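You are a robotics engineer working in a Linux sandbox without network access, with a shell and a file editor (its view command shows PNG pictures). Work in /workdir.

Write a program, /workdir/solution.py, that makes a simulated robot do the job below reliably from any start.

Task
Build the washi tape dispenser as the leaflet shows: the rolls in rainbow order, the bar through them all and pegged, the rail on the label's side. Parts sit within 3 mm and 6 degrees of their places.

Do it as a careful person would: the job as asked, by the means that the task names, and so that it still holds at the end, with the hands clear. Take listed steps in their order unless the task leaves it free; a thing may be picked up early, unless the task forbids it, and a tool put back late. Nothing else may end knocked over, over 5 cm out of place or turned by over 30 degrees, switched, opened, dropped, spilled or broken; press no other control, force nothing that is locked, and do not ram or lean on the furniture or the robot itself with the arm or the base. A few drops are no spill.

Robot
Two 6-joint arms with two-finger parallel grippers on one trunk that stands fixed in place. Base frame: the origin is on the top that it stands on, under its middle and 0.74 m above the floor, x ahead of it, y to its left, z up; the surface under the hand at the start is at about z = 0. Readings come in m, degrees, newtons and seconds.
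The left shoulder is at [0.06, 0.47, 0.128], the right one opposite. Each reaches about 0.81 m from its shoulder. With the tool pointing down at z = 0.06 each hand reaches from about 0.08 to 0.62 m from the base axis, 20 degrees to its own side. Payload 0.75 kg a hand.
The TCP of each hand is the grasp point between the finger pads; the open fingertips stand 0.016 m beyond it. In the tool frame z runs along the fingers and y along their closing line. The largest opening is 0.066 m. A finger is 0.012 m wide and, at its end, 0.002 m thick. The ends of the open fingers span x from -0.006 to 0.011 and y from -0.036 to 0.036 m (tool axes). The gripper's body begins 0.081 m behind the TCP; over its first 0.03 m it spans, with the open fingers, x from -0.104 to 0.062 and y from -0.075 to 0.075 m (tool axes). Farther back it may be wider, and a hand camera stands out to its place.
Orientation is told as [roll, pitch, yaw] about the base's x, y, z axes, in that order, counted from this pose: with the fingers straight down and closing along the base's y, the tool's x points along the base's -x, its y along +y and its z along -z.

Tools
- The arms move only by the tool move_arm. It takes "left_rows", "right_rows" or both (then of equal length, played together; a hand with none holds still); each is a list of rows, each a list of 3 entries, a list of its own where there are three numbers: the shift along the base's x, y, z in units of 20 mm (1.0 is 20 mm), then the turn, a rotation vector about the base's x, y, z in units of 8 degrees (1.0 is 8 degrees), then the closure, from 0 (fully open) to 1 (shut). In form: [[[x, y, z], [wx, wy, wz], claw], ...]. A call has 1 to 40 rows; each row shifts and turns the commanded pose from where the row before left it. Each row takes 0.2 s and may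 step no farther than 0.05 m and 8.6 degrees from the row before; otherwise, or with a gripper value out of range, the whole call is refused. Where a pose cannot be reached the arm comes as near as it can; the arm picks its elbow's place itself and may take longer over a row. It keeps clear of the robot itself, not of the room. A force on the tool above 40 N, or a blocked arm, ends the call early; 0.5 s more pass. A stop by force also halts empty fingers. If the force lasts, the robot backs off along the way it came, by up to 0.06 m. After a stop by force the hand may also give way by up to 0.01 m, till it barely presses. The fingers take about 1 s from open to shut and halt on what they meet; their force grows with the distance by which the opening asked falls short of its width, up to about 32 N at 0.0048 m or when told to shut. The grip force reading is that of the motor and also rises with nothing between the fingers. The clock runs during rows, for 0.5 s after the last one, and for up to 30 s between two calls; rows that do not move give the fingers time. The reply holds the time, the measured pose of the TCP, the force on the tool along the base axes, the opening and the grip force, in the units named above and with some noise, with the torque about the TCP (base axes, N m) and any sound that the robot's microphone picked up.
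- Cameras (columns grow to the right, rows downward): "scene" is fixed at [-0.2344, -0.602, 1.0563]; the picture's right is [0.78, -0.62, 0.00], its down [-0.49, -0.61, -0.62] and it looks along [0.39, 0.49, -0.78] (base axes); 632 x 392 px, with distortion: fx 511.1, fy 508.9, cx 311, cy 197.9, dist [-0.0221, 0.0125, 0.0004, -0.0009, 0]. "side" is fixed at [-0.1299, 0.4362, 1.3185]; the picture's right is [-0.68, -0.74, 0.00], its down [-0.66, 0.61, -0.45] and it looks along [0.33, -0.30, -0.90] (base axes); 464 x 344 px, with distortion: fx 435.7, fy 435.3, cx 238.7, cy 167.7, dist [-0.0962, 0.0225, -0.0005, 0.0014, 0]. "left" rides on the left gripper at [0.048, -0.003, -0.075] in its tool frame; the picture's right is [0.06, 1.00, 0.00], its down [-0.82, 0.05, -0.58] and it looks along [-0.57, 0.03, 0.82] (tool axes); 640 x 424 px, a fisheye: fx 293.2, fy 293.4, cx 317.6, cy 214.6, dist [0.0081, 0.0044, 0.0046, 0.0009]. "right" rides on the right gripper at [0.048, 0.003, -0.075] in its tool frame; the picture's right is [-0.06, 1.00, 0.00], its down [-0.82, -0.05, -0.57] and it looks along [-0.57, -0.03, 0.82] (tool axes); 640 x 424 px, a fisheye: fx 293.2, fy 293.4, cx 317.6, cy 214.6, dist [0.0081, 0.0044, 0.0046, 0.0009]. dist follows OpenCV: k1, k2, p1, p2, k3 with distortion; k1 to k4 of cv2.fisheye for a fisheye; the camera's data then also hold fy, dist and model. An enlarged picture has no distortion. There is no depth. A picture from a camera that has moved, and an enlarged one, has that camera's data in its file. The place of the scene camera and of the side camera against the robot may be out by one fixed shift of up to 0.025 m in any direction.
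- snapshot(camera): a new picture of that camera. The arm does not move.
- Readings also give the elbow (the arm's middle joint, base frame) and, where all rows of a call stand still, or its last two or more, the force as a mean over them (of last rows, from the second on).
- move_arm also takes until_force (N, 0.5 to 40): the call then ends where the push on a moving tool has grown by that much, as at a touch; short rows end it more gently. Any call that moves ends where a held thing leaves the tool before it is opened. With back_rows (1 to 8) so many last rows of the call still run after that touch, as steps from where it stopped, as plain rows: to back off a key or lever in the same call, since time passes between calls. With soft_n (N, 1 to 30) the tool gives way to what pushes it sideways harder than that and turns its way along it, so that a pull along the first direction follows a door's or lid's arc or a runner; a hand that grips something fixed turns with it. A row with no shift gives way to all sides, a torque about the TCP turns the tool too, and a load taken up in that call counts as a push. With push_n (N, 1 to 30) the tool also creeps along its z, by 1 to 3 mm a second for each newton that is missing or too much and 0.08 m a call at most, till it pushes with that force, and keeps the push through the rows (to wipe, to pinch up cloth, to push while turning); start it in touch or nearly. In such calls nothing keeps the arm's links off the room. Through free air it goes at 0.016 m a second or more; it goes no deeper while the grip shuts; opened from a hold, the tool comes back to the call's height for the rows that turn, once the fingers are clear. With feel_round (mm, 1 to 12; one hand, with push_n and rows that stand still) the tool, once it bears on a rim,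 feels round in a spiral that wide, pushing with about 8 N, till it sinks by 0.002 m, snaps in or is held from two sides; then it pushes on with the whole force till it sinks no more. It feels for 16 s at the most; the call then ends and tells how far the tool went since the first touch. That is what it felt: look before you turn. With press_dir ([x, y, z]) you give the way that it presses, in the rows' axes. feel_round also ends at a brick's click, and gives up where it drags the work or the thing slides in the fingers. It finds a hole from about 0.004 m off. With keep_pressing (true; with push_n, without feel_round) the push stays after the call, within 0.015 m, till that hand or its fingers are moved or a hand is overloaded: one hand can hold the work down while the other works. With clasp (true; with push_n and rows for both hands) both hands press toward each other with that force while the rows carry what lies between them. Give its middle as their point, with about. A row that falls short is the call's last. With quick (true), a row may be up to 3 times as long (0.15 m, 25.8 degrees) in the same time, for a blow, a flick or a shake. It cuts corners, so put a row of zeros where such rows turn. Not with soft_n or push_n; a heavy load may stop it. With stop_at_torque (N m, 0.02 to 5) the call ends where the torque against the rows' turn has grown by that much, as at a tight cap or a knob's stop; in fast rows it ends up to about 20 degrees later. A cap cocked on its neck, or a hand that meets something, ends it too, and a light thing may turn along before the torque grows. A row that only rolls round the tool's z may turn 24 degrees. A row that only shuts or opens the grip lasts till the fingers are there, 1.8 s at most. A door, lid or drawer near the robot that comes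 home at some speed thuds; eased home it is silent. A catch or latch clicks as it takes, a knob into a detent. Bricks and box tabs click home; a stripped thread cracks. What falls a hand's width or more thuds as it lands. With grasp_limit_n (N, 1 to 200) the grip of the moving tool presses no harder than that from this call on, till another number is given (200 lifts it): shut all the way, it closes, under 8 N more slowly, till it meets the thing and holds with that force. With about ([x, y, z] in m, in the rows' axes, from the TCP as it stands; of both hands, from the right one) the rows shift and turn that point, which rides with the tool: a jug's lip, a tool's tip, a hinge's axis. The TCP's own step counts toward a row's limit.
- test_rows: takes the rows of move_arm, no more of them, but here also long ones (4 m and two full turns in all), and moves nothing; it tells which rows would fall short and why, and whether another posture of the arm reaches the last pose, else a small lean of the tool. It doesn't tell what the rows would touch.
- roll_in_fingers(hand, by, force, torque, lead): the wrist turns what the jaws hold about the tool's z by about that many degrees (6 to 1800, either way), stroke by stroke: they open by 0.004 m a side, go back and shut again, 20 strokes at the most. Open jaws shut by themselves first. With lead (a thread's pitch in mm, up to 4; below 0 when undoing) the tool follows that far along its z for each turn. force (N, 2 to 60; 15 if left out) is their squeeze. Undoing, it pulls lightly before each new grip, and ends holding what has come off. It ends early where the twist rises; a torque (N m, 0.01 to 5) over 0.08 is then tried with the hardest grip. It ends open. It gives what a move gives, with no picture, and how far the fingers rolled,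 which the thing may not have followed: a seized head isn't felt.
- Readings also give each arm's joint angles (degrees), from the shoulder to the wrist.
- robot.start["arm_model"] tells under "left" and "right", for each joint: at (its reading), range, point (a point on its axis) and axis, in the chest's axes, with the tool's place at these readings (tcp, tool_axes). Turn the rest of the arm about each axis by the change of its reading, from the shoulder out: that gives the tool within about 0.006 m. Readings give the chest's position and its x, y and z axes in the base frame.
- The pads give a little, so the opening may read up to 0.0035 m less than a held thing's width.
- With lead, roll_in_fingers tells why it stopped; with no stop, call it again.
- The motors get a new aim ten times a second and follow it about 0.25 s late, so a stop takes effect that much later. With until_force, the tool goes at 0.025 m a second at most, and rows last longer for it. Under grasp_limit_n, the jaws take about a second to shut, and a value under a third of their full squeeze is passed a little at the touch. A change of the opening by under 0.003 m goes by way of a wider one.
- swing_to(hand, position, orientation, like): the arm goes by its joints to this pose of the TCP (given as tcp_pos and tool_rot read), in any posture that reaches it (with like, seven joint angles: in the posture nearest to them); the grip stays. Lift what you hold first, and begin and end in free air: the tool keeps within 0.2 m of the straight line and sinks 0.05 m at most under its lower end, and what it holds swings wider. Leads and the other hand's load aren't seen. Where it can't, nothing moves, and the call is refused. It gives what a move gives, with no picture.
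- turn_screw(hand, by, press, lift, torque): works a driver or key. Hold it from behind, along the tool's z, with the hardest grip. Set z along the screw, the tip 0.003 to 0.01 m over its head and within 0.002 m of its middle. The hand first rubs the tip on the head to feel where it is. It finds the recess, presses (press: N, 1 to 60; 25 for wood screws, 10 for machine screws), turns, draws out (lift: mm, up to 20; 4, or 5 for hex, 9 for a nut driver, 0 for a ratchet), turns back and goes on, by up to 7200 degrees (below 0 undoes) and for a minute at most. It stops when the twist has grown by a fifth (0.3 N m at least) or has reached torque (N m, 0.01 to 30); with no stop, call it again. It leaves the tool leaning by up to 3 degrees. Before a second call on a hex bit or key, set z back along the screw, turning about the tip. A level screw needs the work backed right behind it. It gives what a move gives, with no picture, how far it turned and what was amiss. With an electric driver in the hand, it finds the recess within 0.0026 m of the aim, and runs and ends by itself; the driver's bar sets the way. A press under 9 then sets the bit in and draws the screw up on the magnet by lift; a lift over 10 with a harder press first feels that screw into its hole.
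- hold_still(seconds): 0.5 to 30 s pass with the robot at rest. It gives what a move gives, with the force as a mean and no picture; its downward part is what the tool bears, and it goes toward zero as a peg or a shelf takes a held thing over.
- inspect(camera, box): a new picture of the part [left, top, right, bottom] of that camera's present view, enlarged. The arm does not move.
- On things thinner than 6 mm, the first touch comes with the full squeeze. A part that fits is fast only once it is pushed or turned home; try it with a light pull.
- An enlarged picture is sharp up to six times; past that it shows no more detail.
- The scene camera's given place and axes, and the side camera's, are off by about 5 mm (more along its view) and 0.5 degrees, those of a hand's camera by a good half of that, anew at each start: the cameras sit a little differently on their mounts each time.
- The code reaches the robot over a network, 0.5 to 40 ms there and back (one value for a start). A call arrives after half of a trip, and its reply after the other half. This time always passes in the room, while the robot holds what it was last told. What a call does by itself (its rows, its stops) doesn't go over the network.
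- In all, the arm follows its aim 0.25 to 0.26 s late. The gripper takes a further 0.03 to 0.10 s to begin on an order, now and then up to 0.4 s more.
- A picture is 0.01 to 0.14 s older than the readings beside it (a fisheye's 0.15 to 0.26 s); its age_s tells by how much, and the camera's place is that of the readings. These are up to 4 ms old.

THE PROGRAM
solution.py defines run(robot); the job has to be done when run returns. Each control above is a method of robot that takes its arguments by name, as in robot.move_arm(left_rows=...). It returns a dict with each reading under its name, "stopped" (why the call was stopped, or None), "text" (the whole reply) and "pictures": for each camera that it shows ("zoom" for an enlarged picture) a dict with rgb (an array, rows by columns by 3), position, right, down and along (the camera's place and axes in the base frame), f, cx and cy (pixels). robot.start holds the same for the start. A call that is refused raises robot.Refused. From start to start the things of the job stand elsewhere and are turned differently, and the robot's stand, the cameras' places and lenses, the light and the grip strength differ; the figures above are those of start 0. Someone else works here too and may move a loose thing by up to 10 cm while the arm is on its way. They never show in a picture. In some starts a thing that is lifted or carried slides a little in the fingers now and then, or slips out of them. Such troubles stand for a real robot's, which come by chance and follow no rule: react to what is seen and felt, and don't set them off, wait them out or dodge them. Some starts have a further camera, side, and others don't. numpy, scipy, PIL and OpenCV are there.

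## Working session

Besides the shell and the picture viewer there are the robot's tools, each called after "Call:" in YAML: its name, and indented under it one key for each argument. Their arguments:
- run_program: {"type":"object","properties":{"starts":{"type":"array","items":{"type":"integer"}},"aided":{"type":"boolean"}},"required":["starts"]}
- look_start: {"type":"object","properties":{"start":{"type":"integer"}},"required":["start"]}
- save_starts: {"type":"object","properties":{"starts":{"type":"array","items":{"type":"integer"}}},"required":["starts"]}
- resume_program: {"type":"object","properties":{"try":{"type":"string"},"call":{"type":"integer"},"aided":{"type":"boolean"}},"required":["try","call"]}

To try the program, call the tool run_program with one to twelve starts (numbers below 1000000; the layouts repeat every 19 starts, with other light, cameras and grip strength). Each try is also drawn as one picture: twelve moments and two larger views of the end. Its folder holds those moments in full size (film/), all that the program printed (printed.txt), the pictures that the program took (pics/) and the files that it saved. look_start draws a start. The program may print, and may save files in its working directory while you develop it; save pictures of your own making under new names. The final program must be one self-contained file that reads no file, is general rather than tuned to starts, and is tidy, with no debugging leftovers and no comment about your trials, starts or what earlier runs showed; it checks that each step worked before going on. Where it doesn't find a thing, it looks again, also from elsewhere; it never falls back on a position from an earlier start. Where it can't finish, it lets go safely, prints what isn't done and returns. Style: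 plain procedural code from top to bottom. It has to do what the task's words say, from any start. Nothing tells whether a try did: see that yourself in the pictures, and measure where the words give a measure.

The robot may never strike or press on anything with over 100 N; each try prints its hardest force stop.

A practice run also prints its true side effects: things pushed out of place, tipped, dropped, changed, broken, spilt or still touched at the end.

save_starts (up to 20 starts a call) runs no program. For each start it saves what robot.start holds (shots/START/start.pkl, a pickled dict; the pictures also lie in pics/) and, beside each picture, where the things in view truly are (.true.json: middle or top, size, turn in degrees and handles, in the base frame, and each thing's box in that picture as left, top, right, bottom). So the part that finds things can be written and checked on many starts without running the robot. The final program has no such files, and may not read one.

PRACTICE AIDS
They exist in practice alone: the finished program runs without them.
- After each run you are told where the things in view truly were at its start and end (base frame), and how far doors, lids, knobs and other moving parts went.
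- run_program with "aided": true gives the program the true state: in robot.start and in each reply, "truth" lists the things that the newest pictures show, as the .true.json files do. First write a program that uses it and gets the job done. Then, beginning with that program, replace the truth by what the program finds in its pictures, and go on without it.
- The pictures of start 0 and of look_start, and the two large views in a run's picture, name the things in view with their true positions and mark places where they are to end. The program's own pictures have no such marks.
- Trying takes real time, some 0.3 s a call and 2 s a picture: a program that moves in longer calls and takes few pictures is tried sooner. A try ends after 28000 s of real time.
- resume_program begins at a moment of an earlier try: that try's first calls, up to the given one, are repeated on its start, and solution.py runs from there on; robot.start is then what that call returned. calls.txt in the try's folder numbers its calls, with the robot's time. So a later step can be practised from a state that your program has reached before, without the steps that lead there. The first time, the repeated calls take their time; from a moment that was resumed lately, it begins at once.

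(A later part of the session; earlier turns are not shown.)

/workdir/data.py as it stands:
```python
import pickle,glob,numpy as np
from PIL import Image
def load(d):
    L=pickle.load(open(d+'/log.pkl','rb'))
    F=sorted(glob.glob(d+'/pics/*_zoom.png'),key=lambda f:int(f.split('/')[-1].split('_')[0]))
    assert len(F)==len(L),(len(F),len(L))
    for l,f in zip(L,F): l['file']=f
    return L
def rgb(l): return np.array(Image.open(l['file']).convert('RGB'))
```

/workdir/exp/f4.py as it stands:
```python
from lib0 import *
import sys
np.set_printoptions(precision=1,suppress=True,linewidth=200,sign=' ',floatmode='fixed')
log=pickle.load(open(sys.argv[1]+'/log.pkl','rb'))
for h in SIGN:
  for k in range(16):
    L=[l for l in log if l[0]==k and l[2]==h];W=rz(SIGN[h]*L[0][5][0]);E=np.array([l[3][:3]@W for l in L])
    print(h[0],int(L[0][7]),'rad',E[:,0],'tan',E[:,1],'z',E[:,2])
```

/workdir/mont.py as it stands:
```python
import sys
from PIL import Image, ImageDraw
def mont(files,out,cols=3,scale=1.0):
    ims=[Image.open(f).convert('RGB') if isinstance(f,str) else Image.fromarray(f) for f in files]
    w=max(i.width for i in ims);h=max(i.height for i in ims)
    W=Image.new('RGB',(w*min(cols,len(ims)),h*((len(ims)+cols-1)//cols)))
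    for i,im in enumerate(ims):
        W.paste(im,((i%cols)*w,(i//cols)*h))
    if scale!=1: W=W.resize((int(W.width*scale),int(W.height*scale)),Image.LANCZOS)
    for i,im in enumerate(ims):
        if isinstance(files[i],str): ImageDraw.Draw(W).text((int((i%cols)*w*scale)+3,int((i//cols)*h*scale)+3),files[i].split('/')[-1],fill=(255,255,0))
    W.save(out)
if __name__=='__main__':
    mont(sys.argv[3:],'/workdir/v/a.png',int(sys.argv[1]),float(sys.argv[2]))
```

Call:
run_program:
  starts: [6]
  aided: true

```text
start 6: the program ran to its end; ended at 130 s after 120 calls; force stops 0; side effects: none; picture: runs/012_start6/film.png
truly, at the start (base frame, m): dispenser base middle [0.434, -0.052, 0.015], turned -93.0 degrees; dotted tape roll middle [0.234, 0.216, 0.029], turned 176.0 degrees; dotted tape roll middle [0.243, 0.366, 0.029], turned 176.0 degrees; dotted tape roll middle [0.227, 0.116, 0.029], turned 176.0 degrees; dotted tape roll middle [0.237, 0.266, 0.029], turned 176.0 degrees; dotted tape roll middle [0.23, 0.166, 0.029], turned 176.0 degrees; dotted tape roll middle [0.24, 0.316, 0.029], turned 176.0 degrees; end cheek middle [0.399, 0.25, 0.035], turned -83.0 degrees; lock peg middle [0.255, -0.133, 0.006], turned 40.0 degrees; end cheek middle [0.405, 0.195, 0.035], turned -83.0 degrees; lock peg middle [0.161, 0.193, 0.006], turned -39.0 degrees; spindle bar middle [0.226, -0.318, 0.018], turned -114.0 degrees; notched rail middle [0.273, -0.339, 0.016], turned -114.0 degrees; parts holder middle [0.408, 0.175, 0.011], turned -83.0 degrees; roll holder middle [0.234, 0.241, 0.007], turned -94.0 degrees; bar rest middle [0.249, -0.329, 0.007], turned -114.0 degrees
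truly, at the end (base frame, m): dispenser base middle [0.434, -0.052, 0.015], turned -93.0 degrees; dotted tape roll middle [0.234, 0.216, 0.029], turned 176.0 degrees; dotted tape roll middle [0.243, 0.366, 0.029], turned 176.0 degrees; dotted tape roll middle [0.227, 0.116, 0.029], turned 176.0 degrees; dotted tape roll middle [0.237, 0.266, 0.029], turned 176.0 degrees; dotted tape roll middle [0.23, 0.166, 0.029], turned 176.0 degrees; dotted tape roll middle [0.24, 0.316, 0.029], turned 176.0 degrees; end cheek middle [0.399, 0.25, 0.035], turned -83.0 degrees; lock peg middle [0.255, -0.133, 0.006], turned 40.0 degrees; end cheek middle [0.405, 0.195, 0.035], turned -83.0 degrees; lock peg middle [0.161, 0.193, 0.006], turned -39.0 degrees; spindle bar middle [0.226, -0.318, 0.018], turned -114.0 degrees; notched rail middle [0.273, -0.339, 0.016], turned -114.0 degrees; roll holder middle [0.234, 0.241, 0.007], turned -94.0 degrees; bar rest middle [0.249, -0.329, 0.007], turned -114.0 degrees; parts holder middle [0.408, 0.175, 0.011], turned -83.0 degrees
```

```bash
cd /workdir/exp; python3 f4.py ../runs/012_start6
```

```text
l 482 rad [ 2.2  0.6 -0.9  0.2  0.4  0.8  0.6] tan [-3.1  0.8 -0.3  0.0 -0.2 -0.2 -0.3] z [-3.4  0.5  1.2  0.8  0.8  0.5  0.5]
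l 486 rad [-0.4 -0.1  0.3 -0.6 -0.4  0.5 -0.9] tan [-0.7 -0.7 -0.4 -0.2 -0.2  0.5  0.4] z [-1.5  1.2  1.2 -0.2 -0.3 -0.4 -0.2]
l 277 rad [ 3.7  2.6 -0.0 -0.6  0.2  0.5  0.1] tan [ 1.7  2.0 -0.3 -1.4 -0.5  0.4  0.5] z [-0.5  0.2  0.4  0.8  0.4  0.2  0.1]
l 280 rad [ 1.0  0.6 -0.2 -0.5 -0.5 -0.2 -0.2] tan [-0.2 -0.2 -0.3 -0.2 -0.0  0.0  0.0] z [ 0.6  0.6  0.5  0.5  0.5  0.4  0.3]
l 355 rad [ 6.3  2.7 -2.5  1.2 -0.2 -0.3  1.1] tan [ 0.9  0.7  0.2 -0.2 -1.6  0.6  0.6] z [-5.1  2.8 -1.4 -2.1 -2.4 -1.4 -1.7]
l 360 rad [ 1.6 -0.7 -0.8  0.8 -0.5 -0.2 -0.1] tan [ 0.6  0.2  0.2  0.2 -0.1  0.1 -0.2] z [-0.5 -0.3 -0.4 -0.7 -0.4 -0.5 -0.5]
l 250 rad [ 2.1 -0.2 -0.4 -0.1 -0.0  0.0 -0.1] tan [ 4.3  0.3  0.4 -0.5 -0.5 -0.6 -0.3] z [ 0.4  1.0  0.2 -0.5 -0.5 -0.6 -0.7]
l 253 rad [ 3.9 -0.3 -0.8 -0.2  1.0 -0.2 -0.3] tan [-0.0  0.2  0.2  0.1  0.1  0.1  0.1] z [ 1.5 -0.7 -1.0 -1.1 -1.5 -1.2 -1.2]
l 397 rad [ 6.6  0.0  1.0 -1.2 -0.9  3.4 -0.9] tan [-1.7  0.6  1.1 -0.3 -0.4 -0.6  0.9] z [-2.4  3.1  2.1  1.0  1.1  1.8  0.7]
l 404 rad [-2.7  0.3  0.7 -0.2 -0.2 -0.7 -0.3] tan [-0.7  0.4  0.1  0.1  0.1  0.3  0.4] z [ 1.1  1.9 -0.3 -0.6 -0.6 -0.7 -0.7]
l 262 rad [-3.2  0.8  0.1  0.1  0.2  0.3  0.0] tan [-0.0 -2.5 -1.2  0.2  0.5  0.3  0.4] z [-6.4 -3.1  0.2  0.3  0.2  0.1 -0.1]
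l 259 rad [ 1.6  0.3  0.1  0.0 -0.1 -0.3 -0.3] tan [ 1.8  0.3 -0.1 -0.2 -0.1  0.0  0.1] z [-1.4 -1.6 -1.6 -1.7 -1.7 -1.9 -1.9]
l 453 rad [ 5.7 -3.3  0.0  4.0 -1.2 -0.2  0.0] tan [ 2.7  4.3  0.6 -1.0 -0.7 -0.4 -0.4] z [-2.9  3.2  5.4  2.7  1.4  2.8  2.7]
l 457 rad [-1.6  0.6  0.1 -0.3 -0.7 -0.8  1.0] tan [-0.0 -0.1 -0.1  0.3  0.4  0.4  0.1] z [ 3.0  0.8  0.4  0.3  0.2  0.1  1.1]
l 257 rad [-2.1 -2.3  0.4 -0.1 -0.1 -0.1 -0.1] tan [-0.6 -0.7 -0.2  0.1  0.1  0.1  0.1] z [-2.8 -6.7 -1.1 -0.5 -0.5 -0.5 -0.5]
l 254 rad [ 2.2 -0.4  1.1  0.0  0.1  0.1  0.1] tan [-0.5 -0.2 -0.1  0.3  0.4  0.4 -0.3] z [-1.1 -0.7  2.5  2.8  2.8  2.7  2.6]
r 271 rad [ 1.1  1.8 -0.3 -0.4  0.5  0.2 -0.8] tan [-4.4 -0.8 -0.7 -0.2  1.6  1.2 -0.4] z [-1.6 -2.0 -1.7 -1.8 -2.3 -2.4 -2.3]
r 273 rad [-3.5 -0.4 -0.2 -0.1  0.0  0.1  0.1] tan [-0.6 -1.0 -0.4 -0.1  0.0  0.3  0.2] z [-1.5 -1.6 -1.7 -1.7 -1.7 -1.9 -1.8]
r 399 rad [ 9.5  0.5 -0.2 -0.7 -0.2 -0.1  0.1] tan [ 0.4  0.1  0.1  0.0 -0.3 -0.2 -0.2] z [-3.9  0.0  0.3  0.2  0.6  0.7  0.8]
r 407 rad [-1.0  0.4 -0.2 -0.6  0.9 -0.3 -0.3] tan [ 1.1  0.1  0.2  0.1 -0.1 -0.1 -0.1] z [ 3.3 -0.3 -0.6 -0.7 -0.0 -0.4 -0.4]
r 323 rad [ 0.8  2.2 -0.5  1.3  0.8 -1.5 -1.6] tan [-2.3 -0.3 -0.4 -0.7  1.0  0.6 -0.4] z [-5.3 -0.5 -0.7 -0.3 -0.9 -1.5 -1.6]
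r 322 rad [ 0.0  0.6 -0.4  0.9 -0.5 -0.5  1.8] tan [ 3.2 -0.0 -0.3  0.4  0.2  0.2  0.1] z [-1.9 -1.8 -2.1 -1.5 -1.9 -1.8 -1.4]
r 347 rad [ 4.5 -1.1 -1.1  1.5 -0.6  0.3  0.3] tan [ 1.7 -0.7 -0.7  0.9  1.4 -0.4 -0.6] z [-0.4  0.8  0.8  0.6  1.3  0.9  0.8]
r 350 rad [ 4.0  0.2  0.1 -0.6 -0.4  0.5  0.1] tan [-1.7  0.4  0.4  0.2  0.3  0.0 -0.5] z [-1.3 -0.8 -0.8 -0.5 -0.5 -0.9 -0.8]
r 316 rad [ 3.4  0.4  0.7 -0.6  0.7  0.9  0.8] tan [-2.1  1.2  1.4  0.6 -0.9 -1.0 -1.0] z [-3.3  0.4  0.9  0.7  0.6  0.5  0.4]
r 320 rad [ 0.5  0.2  0.3  0.2  0.1 -0.0 -0.2] tan [ 0.7  0.8 -0.1 -0.3 -0.3 -0.3 -0.2] z [-1.0 -1.1 -1.0 -1.1 -1.2 -1.2 -1.3]
r 505 rad [ 5.4 -2.6 -0.3  0.4  0.2  0.1  0.3] tan [-0.1  1.0 -0.7 -0.7  0.9  0.9  0.7] z [-1.1  0.0  0.4  0.6  0.4  0.5  1.6]
r 509 rad [ 1.5  1.6 -0.2  1.4  0.6 -1.1 -0.1] tan [ 2.2 -0.3 -0.3 -0.4 -0.4 -0.7 -0.4] z [ 4.2  5.4  5.1  0.5 -0.4 -0.6 -1.0]
r 310 rad [ 4.2  2.2  0.1  0.1 -0.6 -0.2  0.3] tan [ 0.8 -0.2  0.2 -0.6 -0.1  0.1  0.1] z [-4.1 -4.6 -2.5 -2.3 -2.5 -2.5 -2.6]
r 313 rad [-0.8 -0.0  0.3 -0.0 -0.2 -0.2  0.1] tan [-1.7 -0.5  0.8  0.2 -0.3 -0.2 -0.1] z [-2.7 -0.4 -0.2 -0.2 -0.2 -0.3 -0.4]
r 347 rad [ 5.4 -2.3  0.4  0.5 -1.4  1.3 -0.6] tan [-3.1  0.1  0.8  0.7  0.9 -2.1 -0.8] z [-2.7 -2.4 -0.9 -0.9 -1.5 -0.7 -1.1]
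r 352 rad [-0.8  0.7  0.5  0.1  0.1 -0.0 -0.1] tan [ 3.8 -0.3 -0.2  0.2  0.4  0.4  0.1] z [-3.1  0.2  0.7  0.6  0.6  0.6  0.5]
```

```bash
cd /workdir
python3 - <<'EOF'
import pickle,numpy as np
s=pickle.load(open('shots/3/start.pkl','rb'))
print([k for k in s]);print(s['arm_model']['left']);print({k:v for k,v in s['pictures']['left'].items() if k!='rgb'})
from data import *
L=load('runs/005_start12');print(L[14]['pic'],L[14]['box'])
EOF
d=runs/006_start12/pics; e=runs/006_start18/pics; ls $e | tr '\n' ' ' | head -c 600; python3 mont.py 3 0.8 $d/028_zoom.png $d/029_zoom.png $d/033_zoom.png $d/037_zoom.png $d/038_zoom.png $d/034_zoom.png
```

```text
['stopped', 'text', 'clock', 'left_tcp_pos', 'left_tool_rot', 'left_contact_force', 'left_torque', 'left_gripper_width', 'left_finger_force', 'left_joint angles', 'left_elbow', 'right_tcp_pos', 'right_tool_rot', 'right_contact_force', 'right_torque', 'right_gripper_width', 'right_finger_force', 'right_joint angles', 'right_elbow', 'chest position', 'chest axes', 'pictures', 'arm_model']
{'at': [52.87, 20.78, 0.0, 64.07, 0.08, 96.1, 52.59], 'range': [[-175.0, 175.0], [-104.0, 70.0], [0.0, 0.0], [2.0, 178.0], [-175.0, 175.0], [-105.0, 126.0], [-175.0, 175.0]], 'point': [[0.06, 0.47, -0.048], [0.06, 0.47, 0.0], [0.06, 0.47, 0.0], [0.1579, 0.3408, 0.2594], [0.2781, 0.182, 0.2774], [0.3382, 0.1026, 0.2863], [0.3371, 0.1039, 0.1816]], 'axis': [[0.0, 0.0, -1.0], [0.7972, 0.6037, 0.0], [0.0, 0.0, 0.0], [0.7972, 0.6037, 0.0], [-0.6012, 0.794, -0.0898], [0.7973, 0.6036, -0.0014], [0.0111, -0.0123, 0.9999]], 'slides': [False, False, False, False, False, False, False], 'tcp': [0.3361, 0.105, 0.0866], 'tool_axes': [[-0.9999, 0.0041, 0.0103], [0.0042, 0.9999, 0.0122], [-0.0103, 0.0123, -0.9999]]}
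{'position': array([0.2883, 0.1014, 0.2902]), 'right': array([-0.0565,  0.9984,  0.0134]), 'down': array([0.8233, 0.0389, 0.5663]), 'along': array([ 0.5647,  0.0431, -0.8242]), 'f': 293.2, 'cx': 317.6, 'cy': 214.6, 'fy': 293.4, 'dist': array([0.0081, 0.0044, 0.0046, 0.0009]), 'model': 'fisheye', 'age_s': 0.238}
{'position': array([ 0.3114, -0.0061,  0.1849]), 'right': array([ 0.2482, -0.9595,  0.1335]), 'down': array([-0.6689, -0.07  ,  0.7401]), 'along': array([-0.7008, -0.2729, -0.6592]), 'f': 451.1, 'cx': 320.0, 'cy': 512.1, 'age_s': 0.186} [np.float64(145.48531183622572), np.float64(93.87936913728744), np.float64(489.7146881637743), np.float64(113.87936913728744)]
000_left.json 000_left.png 000_right.json 000_right.png 000_scene.json 000_scene.png 000_side.json 000_side.png 002_zoom.json 002_zoom.png 003_zoom.json 003_zoom.png 004_zoom.json 004_zoom.png 005_zoom.json 005_zoom.png 006_zoom.json 006_zoom.png 007_zoom.json 007_zoom.png 008_zoom.json 008_zoom.png 009_zoom.json 009_zoom.png 010_zoom.json 010_zoom.png 011_zoom.json 011_zoom.png 012_zoom.json 012_zoom.png 013_zoom.json 013_zoom.png 014_zoom.json 014_zoom.png 015_zoom.json 015_zoom.png 018_zoom.json 018_zoom.png 019_zoom.json 019_zoom.png 023_zoom.json 023_zoom.png 024_zoom.json 024_zoom.png 02
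```

View /workdir/v/a.png

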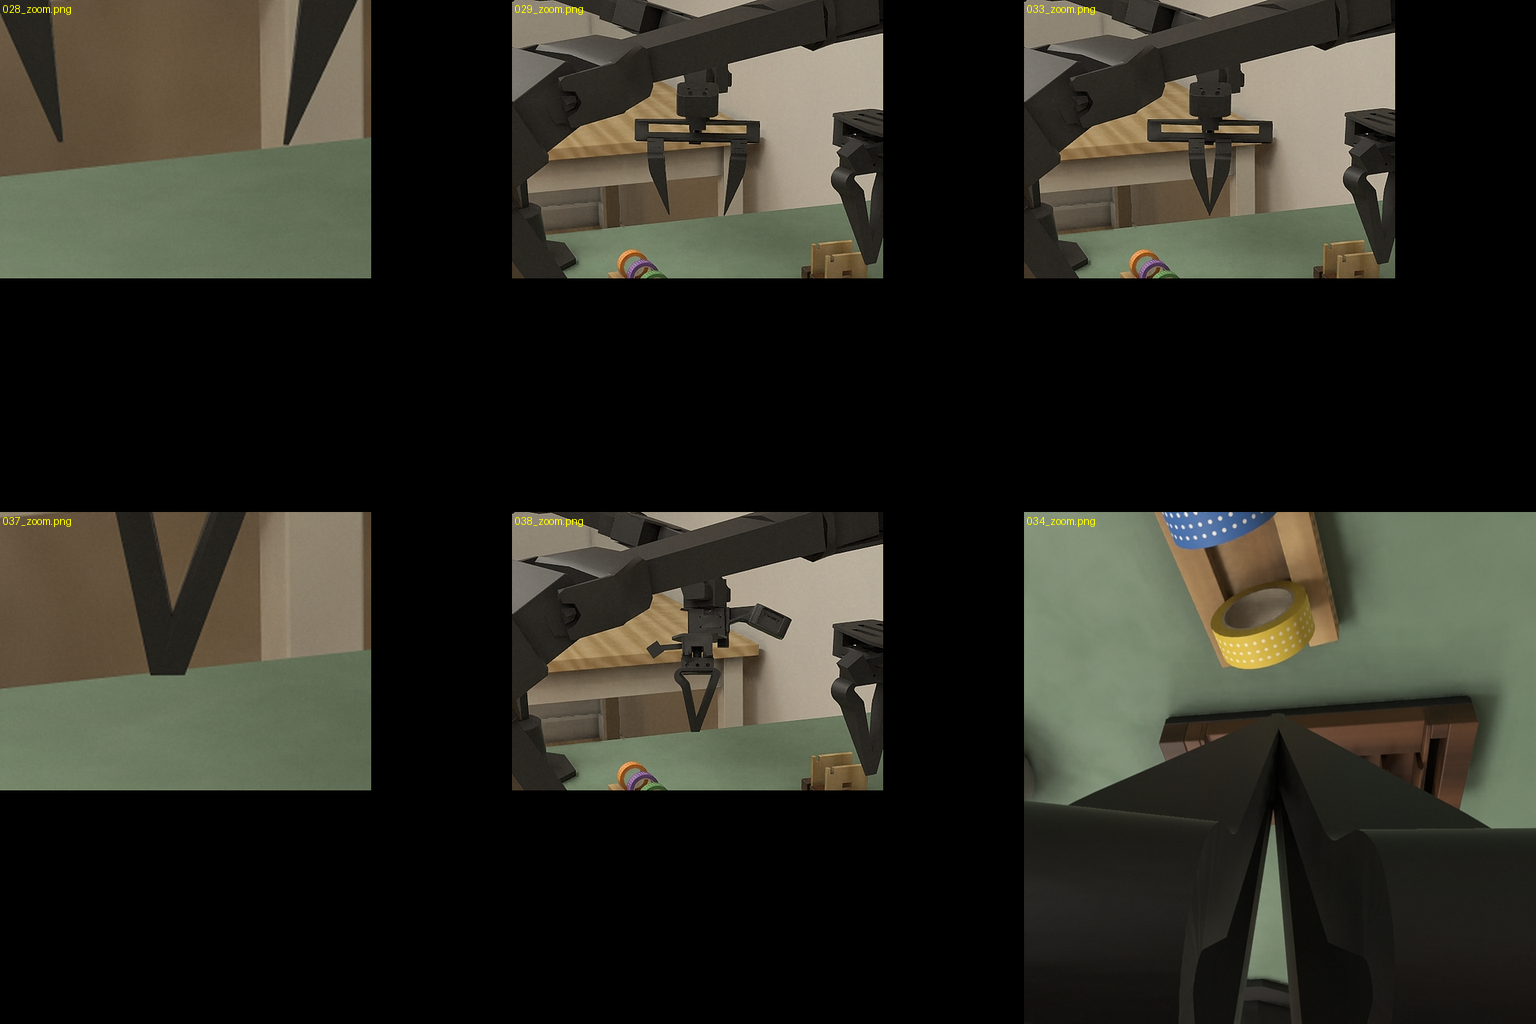

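```bash
cd /workdir; python3 - <<'EOF'
import numpy as np,cv2
from data import *
def tab(im):
    L=np.log(cv2.resize(im,None,fx=.25,fy=.25,interpolation=cv2.INTER_AREA).reshape(-1,3)+6.);F=np.c_[L[:,0]-L[:,1],L[:,2]-L[:,1],L[:,1]]
    m=np.array([-.14,-.21])
    for r in (.15,.1,.06,.06):
        k=(np.linalg.norm(F[:,:2]-m,axis=1)<r)&(F[:,2]>4);m=np.median(F[k,:2],0)
    return '%.2f %.2f %3d-%3d'%(*m,*(np.exp(np.percentile(F[k,2],[10,80]))-6))
for s in range(0,20,2): print(*[' | '.join(tab(np.array(Image.open(f'shots/{t}/pics/000_{h}.png').convert('RGB'))) for h in ('left','right')) for t in (s,s+1)],sep='  ||  ')
for s in (1,13):
    L=load(f'runs/005_start{s}');print([tab(rgb(l)) for l in L if l['cam']=='left'][::2])
EOF
```

```text
-0.16 -0.15 100-129 | -0.13 -0.17  98-127  ||  -0.08 -0.23 102-127 | 0.10 -0.22 214-236
-0.12 -0.21  88-122 | -0.11 -0.22  91-109  ||  -0.13 -0.15  89-119 | -0.15 -0.12  88-115
-0.10 -0.19  95-121 | -0.11 -0.19 118-150  ||  -0.17 -0.16  97-120 | -0.14 -0.21  84-108
-0.04 -0.23  97-124 | -0.09 -0.21  88-118  ||  -0.14 -0.21 120-169 | -0.16 -0.21 109-139
-0.17 -0.15  92-123 | -0.17 -0.13  94-127  ||  -0.06 -0.26  92-145 | -0.10 -0.24  77-113
-0.12 -0.24 100-150 | -0.12 -0.22  82-105  ||  -0.14 -0.18  86-111 | -0.12 -0.18  89-120
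-0.13 -0.20  95-120 | -0.15 -0.20  89-116  ||  -0.18 -0.21  88-130 | -0.12 -0.23  95-124
-0.17 -0.11  89-121 | -0.17 -0.12 105-131  ||  -0.16 -0.16  81-113 | -0.13 -0.18  86-107
-0.13 -0.23  73-102 | -0.27 -0.16  97-125  ||  -0.09 -0.22  94-119 | -0.14 -0.19  97-120
-0.12 -0.23  88-177 | -0.14 -0.22  84-118  ||  -0.17 -0.17  95-132 | -0.13 -0.17 102-131
['-0.08 -0.22 118-152', '-0.08 -0.22  94-138', '-0.08 -0.21  92-133', '-0.08 -0.22 105-148', '-0.08 -0.22  95-136', '-0.08 -0.23  92-138', '-0.08 -0.22  89-123', '-0.08 -0.22  97-138', '-0.08 -0.23  92-143', '-0.08 -0.23  98-139', '-0.08 -0.23  77-139', '-0.09 -0.23  92-145', '-0.08 -0.21 102-139', '-0.09 -0.22 102-143']
['-0.18 -0.20 108-153', '-0.18 -0.20 113-167', '-0.18 -0.19 109-152', '-0.17 -0.19 113-165', '-0.18 -0.19 112-153', '-0.18 -0.19 102-141', '-0.18 -0.19 108-138', '-0.18 -0.20 115-149', '-0.18 -0.20  92-136', '-0.18 -0.20  92-132', '-0.18 -0.20  94-138', '-0.17 -0.20  92-150', '-0.18 -0.20 104-157', '-0.18 -0.21 108-150']
```

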